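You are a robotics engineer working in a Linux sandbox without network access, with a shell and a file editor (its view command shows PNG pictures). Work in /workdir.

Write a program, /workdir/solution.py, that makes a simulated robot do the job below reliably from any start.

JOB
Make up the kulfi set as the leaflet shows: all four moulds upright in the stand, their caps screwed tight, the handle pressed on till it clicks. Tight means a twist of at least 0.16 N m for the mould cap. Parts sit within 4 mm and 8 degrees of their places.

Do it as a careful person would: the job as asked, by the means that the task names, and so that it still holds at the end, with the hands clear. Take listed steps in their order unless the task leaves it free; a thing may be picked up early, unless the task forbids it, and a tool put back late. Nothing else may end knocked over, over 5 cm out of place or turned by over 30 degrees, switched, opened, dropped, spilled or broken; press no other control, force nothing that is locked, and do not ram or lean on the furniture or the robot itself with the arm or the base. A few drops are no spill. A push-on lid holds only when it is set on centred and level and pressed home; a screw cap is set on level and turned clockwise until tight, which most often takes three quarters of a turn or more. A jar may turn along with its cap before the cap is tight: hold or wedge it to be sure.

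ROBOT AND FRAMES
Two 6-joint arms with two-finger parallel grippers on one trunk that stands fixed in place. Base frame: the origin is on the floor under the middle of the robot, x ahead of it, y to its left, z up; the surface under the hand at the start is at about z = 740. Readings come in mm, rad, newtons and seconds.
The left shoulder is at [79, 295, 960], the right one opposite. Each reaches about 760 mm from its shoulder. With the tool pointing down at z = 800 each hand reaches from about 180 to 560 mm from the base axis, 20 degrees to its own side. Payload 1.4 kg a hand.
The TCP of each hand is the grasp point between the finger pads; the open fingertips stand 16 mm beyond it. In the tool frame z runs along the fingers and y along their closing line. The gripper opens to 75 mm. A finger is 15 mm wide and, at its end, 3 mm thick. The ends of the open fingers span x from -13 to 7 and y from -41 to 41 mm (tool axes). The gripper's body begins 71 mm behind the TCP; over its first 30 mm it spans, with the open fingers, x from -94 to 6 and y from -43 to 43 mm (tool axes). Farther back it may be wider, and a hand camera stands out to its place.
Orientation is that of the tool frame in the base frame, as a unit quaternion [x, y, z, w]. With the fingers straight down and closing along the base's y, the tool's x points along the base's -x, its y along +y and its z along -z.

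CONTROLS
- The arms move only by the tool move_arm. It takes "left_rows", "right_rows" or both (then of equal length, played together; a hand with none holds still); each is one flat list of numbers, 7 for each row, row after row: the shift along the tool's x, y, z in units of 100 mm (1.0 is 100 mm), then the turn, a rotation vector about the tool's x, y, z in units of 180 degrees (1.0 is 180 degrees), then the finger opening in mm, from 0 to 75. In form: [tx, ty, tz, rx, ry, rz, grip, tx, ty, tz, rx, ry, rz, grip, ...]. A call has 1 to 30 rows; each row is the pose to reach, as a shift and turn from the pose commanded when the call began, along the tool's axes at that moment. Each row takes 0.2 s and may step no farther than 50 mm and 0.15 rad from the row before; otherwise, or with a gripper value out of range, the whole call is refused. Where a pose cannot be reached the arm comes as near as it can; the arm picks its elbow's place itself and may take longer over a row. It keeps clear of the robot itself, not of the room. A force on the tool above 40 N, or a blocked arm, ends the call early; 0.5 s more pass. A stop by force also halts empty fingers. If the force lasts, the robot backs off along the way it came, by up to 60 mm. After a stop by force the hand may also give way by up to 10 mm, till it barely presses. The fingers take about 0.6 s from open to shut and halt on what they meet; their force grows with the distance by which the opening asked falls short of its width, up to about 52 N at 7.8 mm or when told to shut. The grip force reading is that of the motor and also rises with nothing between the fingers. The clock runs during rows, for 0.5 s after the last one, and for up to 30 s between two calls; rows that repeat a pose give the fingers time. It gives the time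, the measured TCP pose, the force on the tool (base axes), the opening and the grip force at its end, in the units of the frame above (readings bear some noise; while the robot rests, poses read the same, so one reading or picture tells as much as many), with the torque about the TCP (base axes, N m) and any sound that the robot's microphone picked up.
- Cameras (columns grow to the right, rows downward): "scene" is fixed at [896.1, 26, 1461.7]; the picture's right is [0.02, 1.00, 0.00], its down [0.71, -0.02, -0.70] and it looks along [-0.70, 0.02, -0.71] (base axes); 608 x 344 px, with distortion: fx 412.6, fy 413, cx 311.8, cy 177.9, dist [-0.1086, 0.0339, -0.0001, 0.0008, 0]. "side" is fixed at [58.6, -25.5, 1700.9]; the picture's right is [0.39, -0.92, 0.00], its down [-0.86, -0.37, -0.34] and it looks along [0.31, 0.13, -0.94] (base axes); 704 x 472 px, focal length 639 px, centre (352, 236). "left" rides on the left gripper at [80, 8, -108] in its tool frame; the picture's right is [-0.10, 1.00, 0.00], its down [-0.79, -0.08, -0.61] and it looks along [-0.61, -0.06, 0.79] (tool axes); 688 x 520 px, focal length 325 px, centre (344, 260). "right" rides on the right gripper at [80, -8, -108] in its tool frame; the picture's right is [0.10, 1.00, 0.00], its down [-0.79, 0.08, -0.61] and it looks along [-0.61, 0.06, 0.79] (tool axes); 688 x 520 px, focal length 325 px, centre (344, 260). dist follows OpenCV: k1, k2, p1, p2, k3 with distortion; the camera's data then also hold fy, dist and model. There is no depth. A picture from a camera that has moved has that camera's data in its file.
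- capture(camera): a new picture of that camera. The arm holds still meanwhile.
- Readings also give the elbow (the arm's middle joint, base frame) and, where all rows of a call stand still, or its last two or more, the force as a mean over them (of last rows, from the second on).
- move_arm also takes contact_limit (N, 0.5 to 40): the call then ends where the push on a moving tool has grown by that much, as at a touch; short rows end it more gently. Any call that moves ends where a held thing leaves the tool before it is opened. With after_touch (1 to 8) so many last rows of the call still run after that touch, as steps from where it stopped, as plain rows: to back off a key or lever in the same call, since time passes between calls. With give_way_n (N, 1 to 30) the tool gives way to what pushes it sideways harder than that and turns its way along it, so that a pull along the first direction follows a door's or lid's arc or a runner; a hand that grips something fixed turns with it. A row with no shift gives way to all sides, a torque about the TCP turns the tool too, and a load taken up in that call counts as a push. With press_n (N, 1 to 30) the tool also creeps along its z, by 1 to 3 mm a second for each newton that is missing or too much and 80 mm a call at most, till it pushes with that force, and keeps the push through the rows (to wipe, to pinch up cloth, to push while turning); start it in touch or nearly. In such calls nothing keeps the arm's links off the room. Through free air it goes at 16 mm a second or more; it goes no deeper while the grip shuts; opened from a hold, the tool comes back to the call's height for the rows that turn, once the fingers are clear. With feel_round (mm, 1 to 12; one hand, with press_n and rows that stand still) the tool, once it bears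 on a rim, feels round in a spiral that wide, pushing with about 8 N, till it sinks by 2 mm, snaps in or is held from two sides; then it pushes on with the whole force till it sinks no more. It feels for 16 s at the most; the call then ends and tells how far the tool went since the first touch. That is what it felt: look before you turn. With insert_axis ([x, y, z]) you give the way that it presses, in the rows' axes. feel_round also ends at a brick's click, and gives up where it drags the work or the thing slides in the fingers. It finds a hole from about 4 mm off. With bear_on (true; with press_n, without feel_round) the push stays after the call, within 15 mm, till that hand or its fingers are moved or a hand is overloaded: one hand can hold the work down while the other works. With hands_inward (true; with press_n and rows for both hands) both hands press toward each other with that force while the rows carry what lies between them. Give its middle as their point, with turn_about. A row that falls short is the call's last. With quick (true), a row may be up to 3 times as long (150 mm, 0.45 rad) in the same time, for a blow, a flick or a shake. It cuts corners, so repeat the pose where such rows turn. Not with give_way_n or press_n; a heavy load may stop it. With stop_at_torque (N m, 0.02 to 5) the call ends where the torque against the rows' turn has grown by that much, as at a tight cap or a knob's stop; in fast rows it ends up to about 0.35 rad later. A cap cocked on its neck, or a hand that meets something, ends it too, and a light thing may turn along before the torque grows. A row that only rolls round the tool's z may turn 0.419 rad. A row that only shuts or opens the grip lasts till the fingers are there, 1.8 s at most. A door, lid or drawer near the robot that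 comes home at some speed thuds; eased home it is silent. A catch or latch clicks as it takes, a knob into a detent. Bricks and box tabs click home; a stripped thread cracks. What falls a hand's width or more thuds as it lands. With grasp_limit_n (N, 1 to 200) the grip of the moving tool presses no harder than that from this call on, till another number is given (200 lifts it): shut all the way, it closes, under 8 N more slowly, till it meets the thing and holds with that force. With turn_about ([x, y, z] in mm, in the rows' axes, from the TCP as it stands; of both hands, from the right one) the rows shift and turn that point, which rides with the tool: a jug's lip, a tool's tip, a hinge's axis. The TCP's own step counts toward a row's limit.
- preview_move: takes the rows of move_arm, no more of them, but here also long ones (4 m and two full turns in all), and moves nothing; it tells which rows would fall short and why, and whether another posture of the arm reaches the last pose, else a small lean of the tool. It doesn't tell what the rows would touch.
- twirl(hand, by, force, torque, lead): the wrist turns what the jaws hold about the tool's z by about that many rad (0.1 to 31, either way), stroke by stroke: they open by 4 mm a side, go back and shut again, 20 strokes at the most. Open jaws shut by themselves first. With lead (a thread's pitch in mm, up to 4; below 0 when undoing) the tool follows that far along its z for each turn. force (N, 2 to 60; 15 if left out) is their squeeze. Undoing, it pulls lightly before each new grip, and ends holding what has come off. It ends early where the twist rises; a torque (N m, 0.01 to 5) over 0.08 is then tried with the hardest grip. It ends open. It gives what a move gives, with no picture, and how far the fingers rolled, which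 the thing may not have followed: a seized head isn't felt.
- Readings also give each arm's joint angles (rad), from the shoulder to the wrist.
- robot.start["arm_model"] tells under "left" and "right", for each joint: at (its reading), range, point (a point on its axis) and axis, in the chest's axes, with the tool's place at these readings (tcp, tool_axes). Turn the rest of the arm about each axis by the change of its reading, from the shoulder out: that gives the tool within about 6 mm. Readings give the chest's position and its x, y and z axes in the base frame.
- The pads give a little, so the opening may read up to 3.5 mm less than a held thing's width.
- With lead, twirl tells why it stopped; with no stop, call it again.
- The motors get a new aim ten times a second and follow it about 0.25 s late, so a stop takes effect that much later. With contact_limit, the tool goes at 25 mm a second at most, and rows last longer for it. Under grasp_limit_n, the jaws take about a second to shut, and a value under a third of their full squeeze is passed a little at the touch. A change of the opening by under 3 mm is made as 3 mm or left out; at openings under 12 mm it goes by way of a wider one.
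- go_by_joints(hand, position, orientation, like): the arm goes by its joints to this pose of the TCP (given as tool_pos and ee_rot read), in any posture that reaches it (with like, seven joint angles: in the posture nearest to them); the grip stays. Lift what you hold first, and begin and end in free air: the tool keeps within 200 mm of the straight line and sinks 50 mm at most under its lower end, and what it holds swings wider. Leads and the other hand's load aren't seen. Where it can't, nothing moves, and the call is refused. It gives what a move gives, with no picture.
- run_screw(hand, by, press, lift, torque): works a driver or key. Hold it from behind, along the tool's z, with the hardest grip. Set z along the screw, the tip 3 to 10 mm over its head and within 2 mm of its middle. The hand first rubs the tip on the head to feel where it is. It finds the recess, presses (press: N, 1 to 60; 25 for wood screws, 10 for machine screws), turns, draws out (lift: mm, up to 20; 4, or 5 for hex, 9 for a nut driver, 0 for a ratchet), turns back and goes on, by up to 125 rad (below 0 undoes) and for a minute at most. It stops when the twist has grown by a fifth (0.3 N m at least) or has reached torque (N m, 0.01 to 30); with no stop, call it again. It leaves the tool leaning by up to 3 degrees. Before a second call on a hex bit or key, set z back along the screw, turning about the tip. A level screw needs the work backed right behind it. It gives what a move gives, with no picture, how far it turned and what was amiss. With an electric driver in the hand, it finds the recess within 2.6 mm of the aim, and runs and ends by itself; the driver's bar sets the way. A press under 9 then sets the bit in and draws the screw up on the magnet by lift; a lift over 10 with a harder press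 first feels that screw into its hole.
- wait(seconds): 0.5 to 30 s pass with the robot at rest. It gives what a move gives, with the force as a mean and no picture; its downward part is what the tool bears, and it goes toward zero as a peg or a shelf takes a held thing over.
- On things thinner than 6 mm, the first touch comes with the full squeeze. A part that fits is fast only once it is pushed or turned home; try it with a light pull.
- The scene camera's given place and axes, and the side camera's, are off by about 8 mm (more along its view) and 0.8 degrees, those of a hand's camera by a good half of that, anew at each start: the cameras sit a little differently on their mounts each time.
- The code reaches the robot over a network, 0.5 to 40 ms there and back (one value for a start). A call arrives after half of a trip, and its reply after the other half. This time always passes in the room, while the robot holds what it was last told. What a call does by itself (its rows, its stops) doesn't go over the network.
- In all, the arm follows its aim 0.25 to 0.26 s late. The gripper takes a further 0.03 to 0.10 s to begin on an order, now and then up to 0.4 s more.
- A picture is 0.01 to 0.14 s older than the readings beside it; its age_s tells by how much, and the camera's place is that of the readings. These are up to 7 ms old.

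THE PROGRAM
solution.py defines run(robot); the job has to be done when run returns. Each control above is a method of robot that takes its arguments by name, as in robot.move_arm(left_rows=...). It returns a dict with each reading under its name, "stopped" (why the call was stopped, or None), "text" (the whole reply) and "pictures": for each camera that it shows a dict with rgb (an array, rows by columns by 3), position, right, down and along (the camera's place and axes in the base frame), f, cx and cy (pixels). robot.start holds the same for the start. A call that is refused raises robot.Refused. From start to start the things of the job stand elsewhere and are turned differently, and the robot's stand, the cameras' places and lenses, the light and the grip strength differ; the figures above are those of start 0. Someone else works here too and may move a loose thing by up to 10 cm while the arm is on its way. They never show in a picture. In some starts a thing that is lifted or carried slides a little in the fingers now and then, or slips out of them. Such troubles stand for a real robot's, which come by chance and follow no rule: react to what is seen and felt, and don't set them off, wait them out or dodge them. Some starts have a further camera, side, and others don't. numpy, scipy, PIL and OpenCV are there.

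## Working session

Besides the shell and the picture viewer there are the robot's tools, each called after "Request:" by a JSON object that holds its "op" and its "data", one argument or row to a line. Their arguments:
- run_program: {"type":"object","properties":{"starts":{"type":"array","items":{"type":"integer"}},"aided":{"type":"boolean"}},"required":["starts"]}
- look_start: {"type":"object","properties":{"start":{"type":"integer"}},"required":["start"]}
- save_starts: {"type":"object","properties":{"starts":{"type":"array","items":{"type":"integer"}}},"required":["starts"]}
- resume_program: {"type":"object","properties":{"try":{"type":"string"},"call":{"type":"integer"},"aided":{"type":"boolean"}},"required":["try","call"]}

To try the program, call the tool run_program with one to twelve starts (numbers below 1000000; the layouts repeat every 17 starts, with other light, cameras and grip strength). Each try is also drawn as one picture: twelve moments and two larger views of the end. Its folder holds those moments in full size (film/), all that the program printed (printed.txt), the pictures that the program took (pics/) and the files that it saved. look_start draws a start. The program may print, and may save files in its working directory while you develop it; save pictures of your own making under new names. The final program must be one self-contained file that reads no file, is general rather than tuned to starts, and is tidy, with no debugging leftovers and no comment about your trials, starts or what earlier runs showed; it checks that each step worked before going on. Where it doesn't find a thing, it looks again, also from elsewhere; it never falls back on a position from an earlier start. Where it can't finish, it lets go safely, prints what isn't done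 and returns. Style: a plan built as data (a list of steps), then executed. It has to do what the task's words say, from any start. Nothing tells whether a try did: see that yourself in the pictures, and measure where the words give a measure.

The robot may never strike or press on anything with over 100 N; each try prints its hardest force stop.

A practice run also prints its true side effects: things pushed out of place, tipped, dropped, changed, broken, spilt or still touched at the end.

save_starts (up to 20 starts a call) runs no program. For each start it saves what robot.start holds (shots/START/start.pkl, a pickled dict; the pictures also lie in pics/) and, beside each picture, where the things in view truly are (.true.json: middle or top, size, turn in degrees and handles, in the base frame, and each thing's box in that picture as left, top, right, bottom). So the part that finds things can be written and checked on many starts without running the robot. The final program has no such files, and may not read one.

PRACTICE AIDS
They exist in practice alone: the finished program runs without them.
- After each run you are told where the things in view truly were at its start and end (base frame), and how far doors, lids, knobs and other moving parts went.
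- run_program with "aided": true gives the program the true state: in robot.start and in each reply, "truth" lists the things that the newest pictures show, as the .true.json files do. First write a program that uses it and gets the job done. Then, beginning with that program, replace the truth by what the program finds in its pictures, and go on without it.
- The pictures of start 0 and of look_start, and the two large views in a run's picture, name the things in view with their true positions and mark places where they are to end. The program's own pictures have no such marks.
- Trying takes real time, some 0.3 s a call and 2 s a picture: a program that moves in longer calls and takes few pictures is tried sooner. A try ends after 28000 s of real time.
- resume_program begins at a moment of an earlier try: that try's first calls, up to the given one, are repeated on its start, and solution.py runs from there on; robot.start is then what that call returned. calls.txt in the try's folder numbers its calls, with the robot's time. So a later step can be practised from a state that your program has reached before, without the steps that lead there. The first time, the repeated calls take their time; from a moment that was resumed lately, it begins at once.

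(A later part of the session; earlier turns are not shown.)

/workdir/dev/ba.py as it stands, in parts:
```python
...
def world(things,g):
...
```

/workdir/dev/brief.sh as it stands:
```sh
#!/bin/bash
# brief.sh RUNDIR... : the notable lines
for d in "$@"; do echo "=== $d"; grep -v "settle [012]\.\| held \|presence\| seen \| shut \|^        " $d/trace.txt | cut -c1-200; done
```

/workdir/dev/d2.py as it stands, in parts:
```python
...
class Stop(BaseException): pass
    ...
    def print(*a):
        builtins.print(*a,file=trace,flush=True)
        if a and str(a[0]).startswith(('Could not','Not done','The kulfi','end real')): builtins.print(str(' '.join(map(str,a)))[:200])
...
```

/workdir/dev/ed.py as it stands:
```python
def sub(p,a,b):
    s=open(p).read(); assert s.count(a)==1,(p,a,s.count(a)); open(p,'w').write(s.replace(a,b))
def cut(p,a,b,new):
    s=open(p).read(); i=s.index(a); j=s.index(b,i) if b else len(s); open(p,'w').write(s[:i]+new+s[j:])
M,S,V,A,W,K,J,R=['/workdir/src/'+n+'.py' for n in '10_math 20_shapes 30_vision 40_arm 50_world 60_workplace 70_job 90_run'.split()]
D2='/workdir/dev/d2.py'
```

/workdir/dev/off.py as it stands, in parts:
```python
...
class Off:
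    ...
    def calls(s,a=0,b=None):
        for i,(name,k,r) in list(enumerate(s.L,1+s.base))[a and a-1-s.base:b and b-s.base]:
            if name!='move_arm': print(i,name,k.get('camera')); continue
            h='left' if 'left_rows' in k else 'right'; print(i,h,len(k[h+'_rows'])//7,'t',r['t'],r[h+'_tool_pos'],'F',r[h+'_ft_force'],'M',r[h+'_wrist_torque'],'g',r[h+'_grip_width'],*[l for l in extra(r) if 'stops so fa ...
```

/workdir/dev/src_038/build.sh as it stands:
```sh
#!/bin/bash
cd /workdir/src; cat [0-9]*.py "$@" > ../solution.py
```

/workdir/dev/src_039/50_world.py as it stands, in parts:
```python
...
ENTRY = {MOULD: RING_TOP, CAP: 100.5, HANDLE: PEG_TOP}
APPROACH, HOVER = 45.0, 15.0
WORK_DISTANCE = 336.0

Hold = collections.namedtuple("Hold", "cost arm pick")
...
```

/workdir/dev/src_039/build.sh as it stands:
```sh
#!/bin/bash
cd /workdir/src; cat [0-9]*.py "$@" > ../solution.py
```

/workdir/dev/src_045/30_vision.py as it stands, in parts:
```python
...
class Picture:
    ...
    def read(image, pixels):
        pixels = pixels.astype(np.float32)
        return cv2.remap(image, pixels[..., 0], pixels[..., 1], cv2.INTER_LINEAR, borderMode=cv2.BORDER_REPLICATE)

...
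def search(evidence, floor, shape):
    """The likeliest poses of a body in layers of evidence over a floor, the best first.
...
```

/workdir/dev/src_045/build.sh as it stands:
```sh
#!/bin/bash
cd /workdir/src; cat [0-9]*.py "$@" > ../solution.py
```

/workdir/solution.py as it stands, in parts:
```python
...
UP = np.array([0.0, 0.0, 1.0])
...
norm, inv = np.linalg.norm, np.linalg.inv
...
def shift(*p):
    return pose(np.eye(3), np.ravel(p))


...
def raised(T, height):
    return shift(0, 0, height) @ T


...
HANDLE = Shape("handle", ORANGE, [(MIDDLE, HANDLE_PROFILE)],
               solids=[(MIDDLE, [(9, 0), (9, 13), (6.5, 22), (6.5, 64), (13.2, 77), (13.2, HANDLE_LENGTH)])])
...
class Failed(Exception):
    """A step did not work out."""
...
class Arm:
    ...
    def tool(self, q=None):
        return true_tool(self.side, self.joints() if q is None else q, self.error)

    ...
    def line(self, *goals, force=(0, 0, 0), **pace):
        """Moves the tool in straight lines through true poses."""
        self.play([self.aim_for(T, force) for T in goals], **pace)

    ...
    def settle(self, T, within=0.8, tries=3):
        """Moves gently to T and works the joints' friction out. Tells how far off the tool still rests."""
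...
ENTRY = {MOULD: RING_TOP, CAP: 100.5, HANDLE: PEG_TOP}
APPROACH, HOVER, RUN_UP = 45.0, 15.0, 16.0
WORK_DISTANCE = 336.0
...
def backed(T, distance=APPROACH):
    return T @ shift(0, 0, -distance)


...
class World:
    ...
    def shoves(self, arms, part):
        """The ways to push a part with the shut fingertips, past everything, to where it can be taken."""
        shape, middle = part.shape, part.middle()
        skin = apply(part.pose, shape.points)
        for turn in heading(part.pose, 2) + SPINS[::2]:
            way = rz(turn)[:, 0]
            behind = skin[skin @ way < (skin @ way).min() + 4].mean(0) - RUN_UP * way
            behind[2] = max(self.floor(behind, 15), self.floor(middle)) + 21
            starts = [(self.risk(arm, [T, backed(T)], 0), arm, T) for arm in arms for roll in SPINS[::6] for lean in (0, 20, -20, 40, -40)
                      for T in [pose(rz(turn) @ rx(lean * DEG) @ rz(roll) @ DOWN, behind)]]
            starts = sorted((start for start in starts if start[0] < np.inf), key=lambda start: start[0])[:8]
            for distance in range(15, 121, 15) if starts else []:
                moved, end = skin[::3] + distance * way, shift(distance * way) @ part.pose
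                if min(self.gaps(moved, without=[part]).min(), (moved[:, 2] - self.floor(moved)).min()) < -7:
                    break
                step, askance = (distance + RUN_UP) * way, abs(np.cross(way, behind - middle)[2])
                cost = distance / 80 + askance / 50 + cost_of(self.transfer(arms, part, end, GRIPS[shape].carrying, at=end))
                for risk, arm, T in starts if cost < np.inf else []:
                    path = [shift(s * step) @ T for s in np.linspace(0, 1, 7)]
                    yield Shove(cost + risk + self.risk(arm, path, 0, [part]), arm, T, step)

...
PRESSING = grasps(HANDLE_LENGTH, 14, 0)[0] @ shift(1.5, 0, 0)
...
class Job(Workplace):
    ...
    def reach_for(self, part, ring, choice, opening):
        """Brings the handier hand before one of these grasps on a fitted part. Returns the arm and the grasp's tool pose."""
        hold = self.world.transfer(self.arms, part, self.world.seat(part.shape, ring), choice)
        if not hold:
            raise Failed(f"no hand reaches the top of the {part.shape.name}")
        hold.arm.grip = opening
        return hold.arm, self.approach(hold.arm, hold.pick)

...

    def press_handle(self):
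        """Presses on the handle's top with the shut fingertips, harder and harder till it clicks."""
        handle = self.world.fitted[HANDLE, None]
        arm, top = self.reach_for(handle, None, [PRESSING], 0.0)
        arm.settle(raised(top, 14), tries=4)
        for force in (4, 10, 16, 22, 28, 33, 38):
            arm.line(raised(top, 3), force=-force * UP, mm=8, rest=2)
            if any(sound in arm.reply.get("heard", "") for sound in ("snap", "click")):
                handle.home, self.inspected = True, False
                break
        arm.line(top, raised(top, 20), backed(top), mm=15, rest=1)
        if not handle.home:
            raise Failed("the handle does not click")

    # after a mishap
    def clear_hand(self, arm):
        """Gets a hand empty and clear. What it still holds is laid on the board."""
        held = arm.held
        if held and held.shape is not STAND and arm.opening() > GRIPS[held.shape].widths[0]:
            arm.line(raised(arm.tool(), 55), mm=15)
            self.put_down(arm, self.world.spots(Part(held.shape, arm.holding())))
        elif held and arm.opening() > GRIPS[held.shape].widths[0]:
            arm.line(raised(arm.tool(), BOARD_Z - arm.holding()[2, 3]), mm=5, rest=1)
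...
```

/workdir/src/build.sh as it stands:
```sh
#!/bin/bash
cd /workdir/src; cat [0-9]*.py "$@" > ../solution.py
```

```bash
cd /workdir && cat > /tmp/a.py <<'EOF'
exec(open('/workdir/dev/off.py').read())
o=Off('045_start85',712); o.calls(713,724); o.calls(740,748)
EOF
python3 /tmp/a.py | cut -c1-200; dev/brief.sh runs/045_start93 | cut -c1-170 | head -60; grep -n "shoved" -B12 runs/045_start93/trace.txt | cut -c1-200
```

```text
713 right 20 t 1442.1 [400.0, 15.3, 959.7] F [-2.5, -3.5, -1.1] M [0.05, 0.0, -0.02] g 0.0
714 capture right
715 right 15 t 1445.8 [400.7, 17.2, 926.7] F [0.3, 1.1, -0.9] M [-0.05, -0.02, -0.01] g 0.0
716 right 6 t 1447.5 [396.8, 14.6, 914.6] F [-0.5, 0.0, 4.2] M [-0.06, 0.05, 0.0] g 0.0
717 right 6 t 1449.2 [395.5, 12.9, 912.7] F [0.3, 0.9, 9.7] M [-0.05, 0.02, -0.05] g 0.0
718 right 6 t 1450.9 [391.2, 8.8, 909.6] F [0.0, 0.6, 16.4] M [-0.12, 0.07, -0.02] g 0.0
719 right 5 t 1452.4 [389.8, 8.2, 908.2] F [-1.5, -0.2, 20.4] M [-0.12, 0.11, -0.04] g 0.0
720 right 5 t 1454.0 [387.6, 8.0, 904.4] F [-1.4, -2.2, 24.6] M [-0.09, 0.11, 0.04] g 0.0
721 right 5 t 1455.5 [386.1, 8.0, 900.2] F [-0.5, -0.7, 28.6] M [-0.06, 0.08, 0.01] g 0.0
722 right 5 t 1457.0 [386.4, 7.6, 899.1] F [2.7, 3.1, 35.1] M [-0.12, 0.06, 0.04] g 0.0
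723 right 15 t 1460.5 [400.9, 16.4, 960.6] F [-2.2, -3.3, -1.1] M [-0.01, -0.08, 0.02] g 0.0
724 right 28 t 1466.7 [321.3, -431.3, 996.0] F [2.7, 0.5, 2.8] M [-0.04, 0.06, -0.01] g 0.0
740 capture right
741 right 15 t 1501.3 [400.2, 16.3, 927.1] F [-1.9, -2.4, -1.3] M [0.04, -0.01, 0.01] g 0.0
742 right 13 t 1504.4 [401.1, 17.3, 927.3] F [1.0, 0.6, 0.6] M [-0.01, 0.01, 0.0] g 0.0
743 right 13 t 1507.5 [400.4, 16.3, 924.9] F [-1.6, -1.0, -0.3] M [0.0, -0.01, -0.03] g 0.0
744 right 13 t 1510.6 [401.9, 17.3, 926.3] F [0.3, 0.9, -0.9] M [-0.05, 0.02, -0.02] g 0.0
745 right 6 t 1512.3 [398.6, 15.5, 914.6] F [1.6, 1.7, 4.6] M [-0.04, 0.08, -0.02] g 0.0
746 right 6 t 1514.1 [396.4, 13.7, 912.5] F [0.2, -0.3, 9.5] M [-0.12, 0.06, -0.01] g 0.0
747 right 6 t 1515.8 [395.5, 15.4, 910.5] F [0.9, 0.9, 15.2] M [-0.08, 0.15, -0.03] g 0.0 heard: snap
748 right 10 t 1518.3 [400.9, 16.6, 959.1] F [5.1, 6.0, 2.7] M [0.01, 0.05, 0.0] g 0.0
=== runs/045_start93
#0 == calibrate the arms  (real 0, busy 0, t 0)
     #23 calibrated left [19.4  8.4 -1.2] [ 0.3 -0.8 -0.4  0.2  0.4  0.6  3.8 -1.5  1.2] [ 2.5 -0.3  2.2] [ 0.3  0.1 -0.2  0.4  0.5]
     #43 calibrated right [ 8.8  1.1 -1.8] [-0.8 -0.6 -0.9 -0.4  0.4 -0.1  3.8 -1.8 -0.8] [ 1.8 -0.   1.6] [-0.   0.  -0.   0.3  0.4]
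#45 == find the parts  (real 113, busy 95, t None)
     #58 inspected 6 rings [] lean [] dz [] home [] pres 1 0 9 0 0 2 0 10 7 stand stand [413.9 102.2 780.3] tilt 0.2 dir 139 | true [415.0, 105.0, 779.0] tilt 0 off [-1.1
     #58 fitted []
#58 == bring the stand within reach  (real 181, busy 111, t None)
#88 == stand mould 1 upright  (real 265, busy 174, t None)
     #105 sunk 38.1 2 F [-0.2 -0.2  2.6] tilt 0.3
#108 == check what is on the stand  (real 327, busy 233, t 259.2)
     #114 inspected 2 rings [3] lean [1.3] dz [0.5] home [] pres 25 0 0 0 0 100 0 0 28 stand stand [419.7   5.8 780.2] tilt 0.2 dir 59 | true [421.0, 8.0, 779.0] tilt 0 o
#114 == stand mould 2 upright  (real 341, busy 245, t None)
     #130 sunk 38.6 2 F [ 0.7 -1.2  2.5] tilt 0.2
#133 == check what is on the stand  (real 394, busy 296, t 319.9)
     #139 inspected 2 rings [0, 3] lean [0.7 1.2] dz [ 0.1 -0.2] home [] pres 37 0 0 0 0 100 0 0 100 stand stand [416.8   5.  781. ] tilt 0.2 dir 61 | true [419.0, 9.0, 7
#139 == stand mould 3 upright  (real 411, busy 309, t None)
     #170 sunk 38.9 2 F [-0.7  0.1  3.8] tilt 0.2
#173 == check what is on the stand  (real 491, busy 385, t 408.0)
     #179 inspected 2 rings [0, 2, 3] lean [0.8 0.6 1.8] dz [1.  0.9 0.7] home [] pres 35 0 0 0 0 100 100 0 100 stand stand [417.2   7.5 780.2] tilt 0.1 dir 89 | true [41
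#179 == stand mould 4 upright  (real 508, busy 399, t None)
     #210 sunk 39.5 2 F [-2.3 -0.1  4.8] tilt 0.5
#213 == check what is on the stand  (real 591, busy 476, t 494.8)
     #219 inspected 2 rings [0, 1, 2, 3] lean [1.  1.4 0.9 2.2] dz [0.4 2.7 2.1 0.1] home [] pres 36 0 0 0 0 100 100 100 100 stand stand [415.2   6.4 780.5] tilt 0.1 dir 
#219 == set cap 1 on  (real 610, busy 489, t None)
     #233 hooked left [-5.4 -8.4  0. ] skew -0.5 raw sunk 7.3
     #234 sunk 7.0 5 F [ 2.6 -0.3  7.2] tilt 1.7
#237 == check what is on the stand  (real 669, busy 543, t 554.3)
     #242 inspected 2 rings [0, 1, 2, 3] lean [1.2 0.5 0.7 1.2] dz [ 3.4  2.6  2.6 -0.3] home [] pres 37 0 0 0 100 100 100 100 stand stand [416.9   7.6 781. ] tilt 0.2 di
#242 == set cap 2 on  (real 684, busy 553, t None)
     #257 hooked right [-7.4  6.8  0. ] skew 0.7 raw sunk 8.2
     #258 sunk 8.1 5 F [2.2 2.3 6.6] tilt 1.7
#261 == check what is on the stand  (real 741, busy 607, t 607.8)
     #267 inspected 2 rings [0, 1, 2, 3] lean [1.2 0.7 0.9 1.3] dz [3.2 3.7 1.4 0.5] home [] pres 36 0 0 100 100 100 100 stand stand [418.5   7.7 780.6] tilt 0.1 dir -112
#267 == set cap 3 on  (real 756, busy 620, t None)
     #280 hooked right [ 6.4 -7.7 -0. ] skew 0.9 raw sunk 7.9
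     #281 sunk 8.2 5 F [-2.9 -1.4  3. ] tilt 0.9
#284 == check what is on the stand  (real 799, busy 661, t 657.8)
     #290 inspected 2 rings [0, 1, 2, 3] lean [1.1 0.6 0.5 2.3] dz [3.5 4.1 4.2 0.3] home [] pres 37 0 100 100 100 100 stand stand [415.3   7.7 780.4] tilt 0.0 dir 98 | t
#290 == set cap 4 on  (real 813, busy 674, t None)
     #305 hooked right [ 5.6 -8.3 -0. ] skew -1.3 raw sunk 7.6
     #306 sunk 7.6 5 F [-0.2  0.5  4.2] tilt 1.4
#309 == check what is on the stand  (real 863, busy 723, t 712.9)
     #315 inspected 2 rings [0, 1, 2, 3] lean [0.8 0.4 0.8 1.1] dz [3.3 4.3 4.5 2.4] home [] pres 40 100 100 100 100 stand stand [413.6   9.7 780.7] tilt 0.1 dir 139 | tr
#315 == screw cap 1 tight  (real 877, busy 736, t None)
     #315 stance ('left', 1.16, 7, 66, 33) skew -0.9
     #396 tight right 48 twists 6 5 8 8 6 6 3 8 6 6 7 7 4 8 6 7 6 6 6 5 8 6 6 5 11 8 8 6 6 8 8 9 16 28 32 0.35 -0.28
#401 == check what is on the stand  (real 1174, busy 1031, t 871.0)
     #409 inspected 2 rings [0, 1, 2, 3] lean [0.3 0.9 0.6 0.7] dz [-0.4  3.7  4.3  2.2] home [0] pres 36 100 100 100 100 stand stand [411.9   9.7 781.4] tilt 0.1 dir 138
#409 == screw cap 2 tight  (real 1195, busy 1048, t None)
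     #409 stance ('left', 1.19, 7, 66, 33) skew -0.4
     #492 tight right 48 twists 6 3 6 7 6 8 8 4 8 5 8 6 6 8 10 6 2 6 9 10 6 6 6 6 9 8 8 6 6 10 8 5 14 30 34 0.4 -0.28
#497 == check what is on the stand  (real 1505, busy 1357, t 1043.5)
     #505 inspected 2 rings [0, 1, 2, 3] lean [0.4 1.2 1.1 0.8] dz [-0.1  0.1  4.6  4. ] home [1, 0] pres 38 100 100 100 100 stand stand [410.9  10.2 781. ] tilt 0.0 dir 
#505 == screw cap 3 tight  (real 1526, busy 1375, t None)
     #505 stance ('right', 1.26, 7, 66, 33) skew -0.1
     #585 tight left 48 twists 7 8 11 10 8 8 4 8 8 9 8 6 8 6 8 8 8 7 9 8 9 6 8 10 8 10 9 8 4 8 7 7 19 36 0.39 -0.32
#590 == check what is on the stand  (real 1764, busy 1610, t 1209.4)
     #596 inspected 2 rings [0, 1, 2, 3] lean [0.7 0.7 0.5 0.8] dz [-0.1 -0.1 -0.1  3. ] home [2, 1, 0] pres 37 100 100 100 100 stand stand [410.9  10.5 780.9] tilt 0.1 d
#596 == screw cap 4 tight  (real 1779, busy 1623, t None)
194-     #605 settle 1.6 [450.5 -10.7 879.1] trim [0. 0. 0. 0. 0. 0.]
195-     #607 settle 1.0 [450.3 -22.6 860.6] trim [ 0.6 -5.   7.8 -2.9  0.  -0.4]
196-     #676 tight left 48 twists 8 8 7 6 9 10 4 6 6 6 10 8 9 7 4 6 8 8 9 6 6 10 9 6 12 12 3 4 8 9 10 9 20 34 0.38 -0.31
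197-#681 == check what is on the stand  (real 2047, busy 1888, t 1368.8)
198-     #687 inspected 2 rings [0, 1, 2, 3] lean [0.6 1.5 1.3 2.6] dz [0.2 0.5 0.4 0.2] home [3, 2, 1, 0] pres 35 100 100 100 100 stand stand [411.8   9.9 781. ] tilt 0.1 dir 121 | true [413.0, 14.0,
199-#687 == set the handle on  (real 2066, busy 1902, t None)
200-     #692 settle 0.6 [308.9 -10.7 795. ] trim [ 3.2 -5.  10.2 -4.6  2.2  0. ]
201-     #693 settle 0.6 [308.9 -10.7 773. ] trim [ 3.2 -5.  10.2 -4.6  2.2  0. ]
202-     #710 inspected 6 rings [0, 1, 2, 3] lean [1.3 1.  0.3 1. ] dz [ 0.9 -0.4 -0.8 -1.1] home [3, 2, 1, 0] pres 6 100 100 100 100 stand stand [411.3  11.8 779.7] tilt 0.3 dir 141 | true [413.0, 14
203-     #710 fitted [('cap', 3), ('cap', 2), ('cap', 1), ('cap', 0), ('mould', 3), ('mould', 2), ('mould', 1), ('mould', 0)]
204-        stand [411.3  11.8 779.7] tilt 0.3 dir 141 | true [413.0, 14.0, 779.0] tilt 0 off [-1.7 -2.2  0.7]
205-        handle [352.3 -72.8 762.5] tilt 87.3 dir 123 | true [356.0, -71.0, 763.0] tilt 87 off [-3.7 -1.8 -0.5]
206:     #710 shoved True handle
207-     #715 settle 0.3 [316.9 -18.6 795. ] trim [ 2.7 -1.8  5.3 -1.4  0.9  0.1]
208-     #716 settle 1.1 [316.9 -18.6 773. ] trim [ 2.7 -1.8  5.3 -1.4  0.9  0.1]
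209-     #733 inspected 6 rings [0, 1, 2, 3] lean [1.6 1.3 0.1 1.2] dz [ 1.5  0.2  0.2 -0.7] home [3, 2, 1, 0] pres 7 100 100 100 100 stand stand [411.1  11.9 779. ] tilt 0.3 dir 148 | true [413.0, 14
210-     #733 fitted [('cap', 3), ('cap', 2), ('cap', 1), ('cap', 0), ('mould', 3), ('mould', 2), ('mould', 1), ('mould', 0)]
211-        stand [411.1  11.9 779. ] tilt 0.3 dir 148 | true [413.0, 14.0, 779.0] tilt 0 off [-1.9 -2.1  0. ]
212-        handle [357.2 -80.9 762.3] tilt 87.3 dir 123 | true [361.0, -79.0, 763.0] tilt 87 off [-3.8 -1.9 -0.7]
213:     #733 shoved True handle
```

```bash
cd /workdir && cat > dev/press.py <<'EOF'
import sys,glob,re,pickle,numpy as np
np.set_printoptions(suppress=True,precision=0,linewidth=200)
for g in sys.argv[1:]:
  for d in sorted(glob.glob('/workdir/runs/'+g)):
    try: t=open(d+'/trace.txt').read()
    except: continue
    base=int(re.search(r'#(\d+) ==',t)[1]); L=None
    for m in re.finditer(r'#(\d+) == press.*\n((?:[ ].*\n)*)',t):
        L=L or pickle.load(open(d+'/log.pkl','rb')); s=re.findall(r'#(\d+) settle',m[2])
        if not s: continue
        a=int(s[-1])-base; k=L[a-1][1]; h='left' if 'left_rows' in k else 'right'; p0=np.array(L[a-1][2][h+'_tool_pos']); out=[]
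        for n,k,r in L[a:a+9]:
            if n!='move_arm' or r[h+'_tool_pos'][2]>p0[2]+5: break
            out.append('%s%.0fN%s'%(np.array(r[h+'_tool_pos'])-p0,r[h+'_ft_force'][2],'*' if 'snap' in r['text'] else ''))
        print(d[-11:],h[0],'q6 %.1f'%L[a-1][2][h+'_joint angles'][6],*out)
EOF
python3 dev/press.py '045*' '040*' '038*' | sed 's/\. / /g; s/\.\]/]/g'
```

```text
5_start1008 l q6 -1.8 [ -1  -1 -11]4N [ -2  -1 -12]12N [ -3   0 -14]15N*
5_start1014 l q6 -1.8 [ -2   1 -12]5N [ -4   1 -13]10N [ -5   0 -16]16N*
045_start81 l q6 1.9 [ -1   2 -11]5N [ -1   2 -13]11N [ -2   4 -15]14N*
045_start85 r q6 -1.8 [ -4  -3 -12]4N [ -5  -4 -14]10N [-10  -8 -17]16N [-11  -9 -18]20N [-13  -9 -22]25N [-15  -9 -26]29N [-14 -10 -28]35N
045_start85 r q6 -1.8 [ -3  -2 -12]5N [ -6  -4 -14]10N [ -6  -2 -16]15N*
045_start86 l q6 -1.8 [ -4   2 -13]5N [ -6   4 -15]9N [ -7   4 -17]15N*
045_start87 r q6 -1.8 [ -2   0 -11]6N [ -3  -1 -12]10N [ -5  -1 -14]14N*
045_start88 l q6 -1.8 [ -1  -0 -11]7N [ -2   1 -13]10N [ -4   2 -14]15N [ -4   1 -16]21N*
045_start89 l q6 1.9 [ -0   1 -11]5N [ -1   2 -12]10N [ -2   4 -14]16N*
045_start90 r q6 1.8 [ -2  -2 -11]5N [ -2  -4 -13]11N [ -3  -4 -15]16N*
045_start91 r q6 -1.7 [ -2  -1 -12]5N [ -3  -2 -13]9N [ -3  -3 -15]15N*
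045_start92 l q6 1.9 [ -1   2 -11]5N [ -2   3 -12]11N [ -3   3 -13]15N [ -3   4 -14]20N*
045_start93 l q6 -1.8 [ -2   1 -11]6N [ -5   3 -13]9N [ -6   1 -16]14N*
040_start69 l q6 -1.8 [ -3   2 -12]3N [ -5   3 -14]11N [ -6   3 -16]14N*
040_start70 r q6 -1.8 [ -3  -0 -10]6N [ -4  -1 -12]10N [ -4  -1 -13]14N*
040_start74 r q6 -1.8 [ -2  -1 -11]6N [ -3  -2 -12]9N [ -5  -3 -14]13N [ -5  -2 -16]21N*
040_start75 l q6 1.9 [-0  1 -9]5N [ -1   3 -10]9N [ -0   3 -11]16N [ -1   4 -12]19N*
040_start77 l q6 -1.8 [ -3   0 -13]6N [ -3   1 -14]10N [ -4   1 -16]16N*
040_start79 l q6 1.7 [ -1   1 -12]3N [ -3   1 -12]9N [ -2   2 -14]15N*
040_start80 l q6 1.9 [  1   1 -12]6N [ -0   2 -13]12N [ -2   4 -14]14N*
040_start82 l q6 1.9 [ -2   2 -12]6N [ -2   2 -13]9N [ -3   3 -15]16N*
040_start83 r q6 -1.7 [ -2  -1 -11]5N [ -4  -1 -12]10N [ -4  -1 -14]14N*
040_start84 l q6 1.8 [ -3   2 -11]4N [ -4   3 -12]10N [ -4   5 -14]14N*
038_start41 l q6 1.9 [  0   2 -11]4N [ -0   3 -12]10N [ -1   4 -14]15N*
038_start43 l q6 1.7 [ -1   1 -12]7N [ -2   2 -13]10N [ -2   3 -15]15N [ -2   4 -16]21N*
038_start51 r q6 1.9 [ -1  -2 -10]4N [ -4  -2 -12]9N [ -4  -3 -14]15N*
038_start52 l q6 1.6 [ -2   1 -11]5N [ -5   3 -13]10N [ -4   3 -15]15N*
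038_start53 r q6 -1.7 [ -2  -1 -11]3N [ -3  -1 -13]10N [ -5  -1 -14]13N*
038_start54 l q6 -1.8 [ -2  -1 -12]5N [ -4   2 -13]11N [ -5   1 -15]14N*
038_start55 l q6 1.9 [ -1   1 -10]6N [ -1   2 -11]11N [ -2   3 -12]14N [ -2   4 -14]20N*
038_start56 r q6 -1.7 [ -3  -2 -11]5N [ -4  -3 -12]9N [ -6  -2 -15]14N*
038_start59 l q6 1.6 [ -2   2 -12]4N [ -3   3 -13]11N [ -3   3 -15]15N*
038_start61 r q6 1.9 [ -2  -1 -11]4N [ -3  -1 -12]10N [ -3  -2 -13]15N [ -4  -2 -15]19N*
```

```bash
cd /workdir && cat > /tmp/e.py <<'EOF'
exec(open('/workdir/dev/ed.py').read())
cut(J,'    def press_handle(','    # after a mishap','''    def press_handle(self):
        """Presses on the handle's top with the shut fingertips, keeping them centred, harder and harder till it clicks."""
        handle = self.world.fitted[HANDLE, None]
        arm, top = self.reach_for(handle, None, [PRESSING], 0.0)
        arm.settle(raised(top, 14), tries=4)
        aim = raised(top, 2)
        for force in (0, 4, 9, 13, 17, 22, 28, 33, 38):
            arm.line(aim, force=-force * UP, mm=6, rest=2)
            drift = (arm.tool() - top)[:3, 3] * (1, 1, 0)
            handle.home = any(sound in arm.reply.get("heard", "") for sound in ("snap", "click"))
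            if handle.home or norm(drift) > 9:
                break
            aim = shift(-0.5 * drift) @ aim
        arm.line(top, raised(top, 20), backed(top), mm=15, rest=1)
        self.inspected = False
        if not handle.home:
            raise Failed("the handle does not click")

''')
sub(W,'for distance in range(15, 121, 15) if starts else []:','for distance in range(25, 131, 15) if starts else []:')
sub(W,'shift(distance * way) @ part.pose','shift((distance - LAG) * way) @ part.pose')
sub(W,'APPROACH, HOVER, RUN_UP = 45.0, 15.0, 16.0','''APPROACH, HOVER = 45.0, 15.0
# How far behind a part the fingertips begin a shove, and by how much the part may fall short.
RUN_UP, LAG = 16.0, 10.0''')
EOF
python3 /tmp/e.py && src/build.sh && python3 -m pyflakes solution.py 2>&1 | head; python3 - <<'EOF'
import ast,re
s=open('/workdir/solution.py').read(); t=ast.parse(s)
names=[]
for n in ast.walk(t):
    if isinstance(n,(ast.FunctionDef,ast.ClassDef)): names.append(n.name)
for n in t.body:
    if isinstance(n,ast.Assign):
        names+=[x.id for x in ast.walk(n.targets[0]) if isinstance(x,ast.Name)]
    if isinstance(n,(ast.Import,ast.ImportFrom)): names+=[(a.asname or a.name) for a in n.names]
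print('unused',[n for n in names if len(re.findall(r'\b'+n+r'\b',s))<2])
# unused locals
for f in ast.walk(t):
    if isinstance(f,ast.FunctionDef):
        st={x.id for x in ast.walk(f) if isinstance(x,ast.Name) and isinstance(x.ctx,ast.Store)}|{a.arg for a in f.args.args}
        ld={x.id for x in ast.walk(f) if isinstance(x,ast.Name) and isinstance(x.ctx,ast.Load)}
        if st-ld-{'_','self'}: print(f.name,st-ld)
print(len(s.splitlines()),'lines; longest',sorted(map(len,s.splitlines()))[-8:], sum(len(l)>120 for l in s.splitlines()))
EOF
grep -n "heard" runs/045_start85/trace.txt | head; python3 - <<'EOF'
import pickle
L=pickle.load(open('/workdir/runs/045_start92/log.pkl','rb'))
print([(i,r.get('heard')) for i,(n,k,r) in enumerate(L) if 'heard' in r])
EOF
```

```text
python3.13: No module named pyflakes
unused ['run']
1915 lines; longest [127, 128, 128, 129, 132, 132, 133, 138] 36
217:    >> 747 heard: snap
[(890, 'snap')]
```

```bash
cd /workdir && awk 'length>120{print FILENAME":"FNR": "$0}' src/*.py | sed 's/^src\///'
```

```text
30_vision.py:92:         telling = self.inside(pixels) & (seen[..., 2] > 30) & (norm(seen, axis=2) < self.read(depth, (pixels - 1.5) / 4))
30_vision.py:177:         pixels = np.vstack([pictures[line["view"]].project(apply(scenes[line["view"]][line["index"]][1], line["points"]))
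30_vision.py:193:     fit = Fit(pictures, lambda x: [[(shape, to_camera @ moved(x), 1)] + rest for to_camera, rest in zip(to_cameras, fixed)],
30_vision.py:200:     """How surely a body shows at pose T, from 0 to 1: by its colour or, if it mirrors, by a dark mouth in a bright rim."""
30_vision.py:202:         circles = np.array([[rz(a) @ (r, 0, MOULD_LENGTH) for a in np.arange(0, 360, 12) * DEG] for r in (11, *range(15, 25))])
30_vision.py:224:     """Rotations that spread a body's axis over all directions, each with whether it rests that way on a level surface."""
30_vision.py:244:     mean = lambda points: padded.ravel()[np.add.outer((cells + 28) @ strides, (points / CELL).round().astype(int) @ strides)].mean(1)
40_arm.py:138:                 hand=self.name, position=T[:3, 3].tolist(), orientation=Rotation.from_matrix(T[:3, :3]).as_quat().tolist(),
40_arm.py:154:         """Tells the tool's errors from the camera mount's, which sightings only give together, by the fingers' outline."""
40_arm.py:179:         result = least_squares(misses, (self.error - ERROR_MEAN) / ERROR_SPREAD, loss="soft_l1", f_scale=2.0, max_nfev=12)
50_world.py:15:                       grasps(45, 6, 87, -87, 70, -70, 105, -105, 55, -55, 120, -120) + grasps(85, 6, 87, -87, 120, -120)),
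50_world.py:87:     """How far the stand at pose T is from standing flat where the hands can work each ring together. Up to 1 will do."""
50_world.py:88:     return norm(np.r_[(T[:2, 3] - work_centre(arms)) / (28, 25), skew(T) / (6 * DEG), angle(T[:3, 2], UP) / (2.5 * DEG)])
50_world.py:177:         """Postures that take the arm to a goal posture over everything and past the other arm, lifting from the shoulder."""
50_world.py:230:             starts = [(self.risk(arm, [T, backed(T)], 0), arm, T) for arm in arms for roll in SPINS[::6] for lean in (0, 20, -20, 40, -40)
50_world.py:238:                 cost = distance / 80 + askance / 50 + cost_of(self.transfer(arms, part, end, GRIPS[shape].carrying, at=end))
50_world.py:278:             places.append((misplacement(arms, T) ** 2 + 0.1 * on_chock + 0.02 * overhang + 0.2 * len(self.in_the_way(T)), T))
60_workplace.py:8: STOWS = np.array([(-0.74, 0.09, 1.65, 1.4, 1.57, 0), (-0.44, 0.59, 1.0, 1.4, 1.57, 0), (0.44, 0.39, 1.26, 1.4, 1.57, 0)])
60_workplace.py:120:         """How well the stand shows, and the poses of board and stand, by a fixed camera, itself fitted to the robot's bar."""
60_workplace.py:230:         flat = fit_body(pictures, shape, pose(rz(turn), (*middle[:2], floor)) if upright else lying(shape, middle[:2], turn, floor),
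60_workplace.py:235:             starts.append(nudge(lying(shape, middle[:2], turn), np.r_[-3 * UP, 0.35 * np.cross(UP, outward)], shape.centre))
60_workplace.py:265:         shown, telling = np.sum([picture.votes(known, shape.colour, cells.reshape(len(MAP), -1, 3)) for picture in pictures], 0)
60_workplace.py:267:         likely = np.interp(world.beyond_board(cells), (-5, 10, 160, 170), (1, 0.65, 0.65, 0) if shape is MOULD else (1, 1, 1, 0))
60_workplace.py:271:         """The poses of up to so many loose parts of a shape. Off the board, where look-alikes are, the test is stricter."""
60_workplace.py:295:         """The pose of a mould in a ring, or of its cap. It has some play, and leans far if it has hopped out of its cup."""
60_workplace.py:298:         starts = [seat] + [nudge(seat, np.r_[4 * UP, tilt * rz(turn)[:, 0]], pivot) for tilt in (0.13, 0.32) for turn in SPINS[::2]]
60_workplace.py:299:         start = max(starts, key=lambda T: presence(pictures, shape, T, backdrop) - 0.8 * angle(T[:3, 2], seat[:3, 2]) ** 0.5)
70_job.py:44:             if norm(change[:3]) < 8 and norm(change[3:]) < 0.15 and world.risk(arm, [pick], grip.opening, [part]) < np.inf:
70_job.py:68:         """Brings the handier hand before one of these grasps on a fitted part. Returns the arm and the grasp's tool pose."""
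70_job.py:162:         others = sorted((other for other in self.world.loose if other not in parts), key=lambda other: crowding(other.middle()))
70_job.py:163:         return any(self.set_aside(other, lambda spot: 0.0 if crowding(apply(spot, other.shape.centre)) > within else np.inf)
70_job.py:167:         """Pushes a part that is too hemmed in to be taken, no farther than it goes lightly. Tells whether there was a way."""
70_job.py:306:         for holder, (rank, grasp), spin in itertools.product(self.arms, enumerate(HOLDING), np.arange(0, 360, 7.5) * DEG):
70_job.py:323:         """Turns the gripped cap from one angle to the last, in ever smaller steps as it bites. Tells whether it got tight.
70_job.py:396:         """Presses on the handle's top with the shut fingertips, keeping them centred, harder and harder till it clicks."""
90_run.py:30:     *[Step(f"screw cap {n + 1} tight", Job.tighten_cap, (n,), lambda job, n=n: is_home(job, (CAP, n))) for n in range(4)],
```

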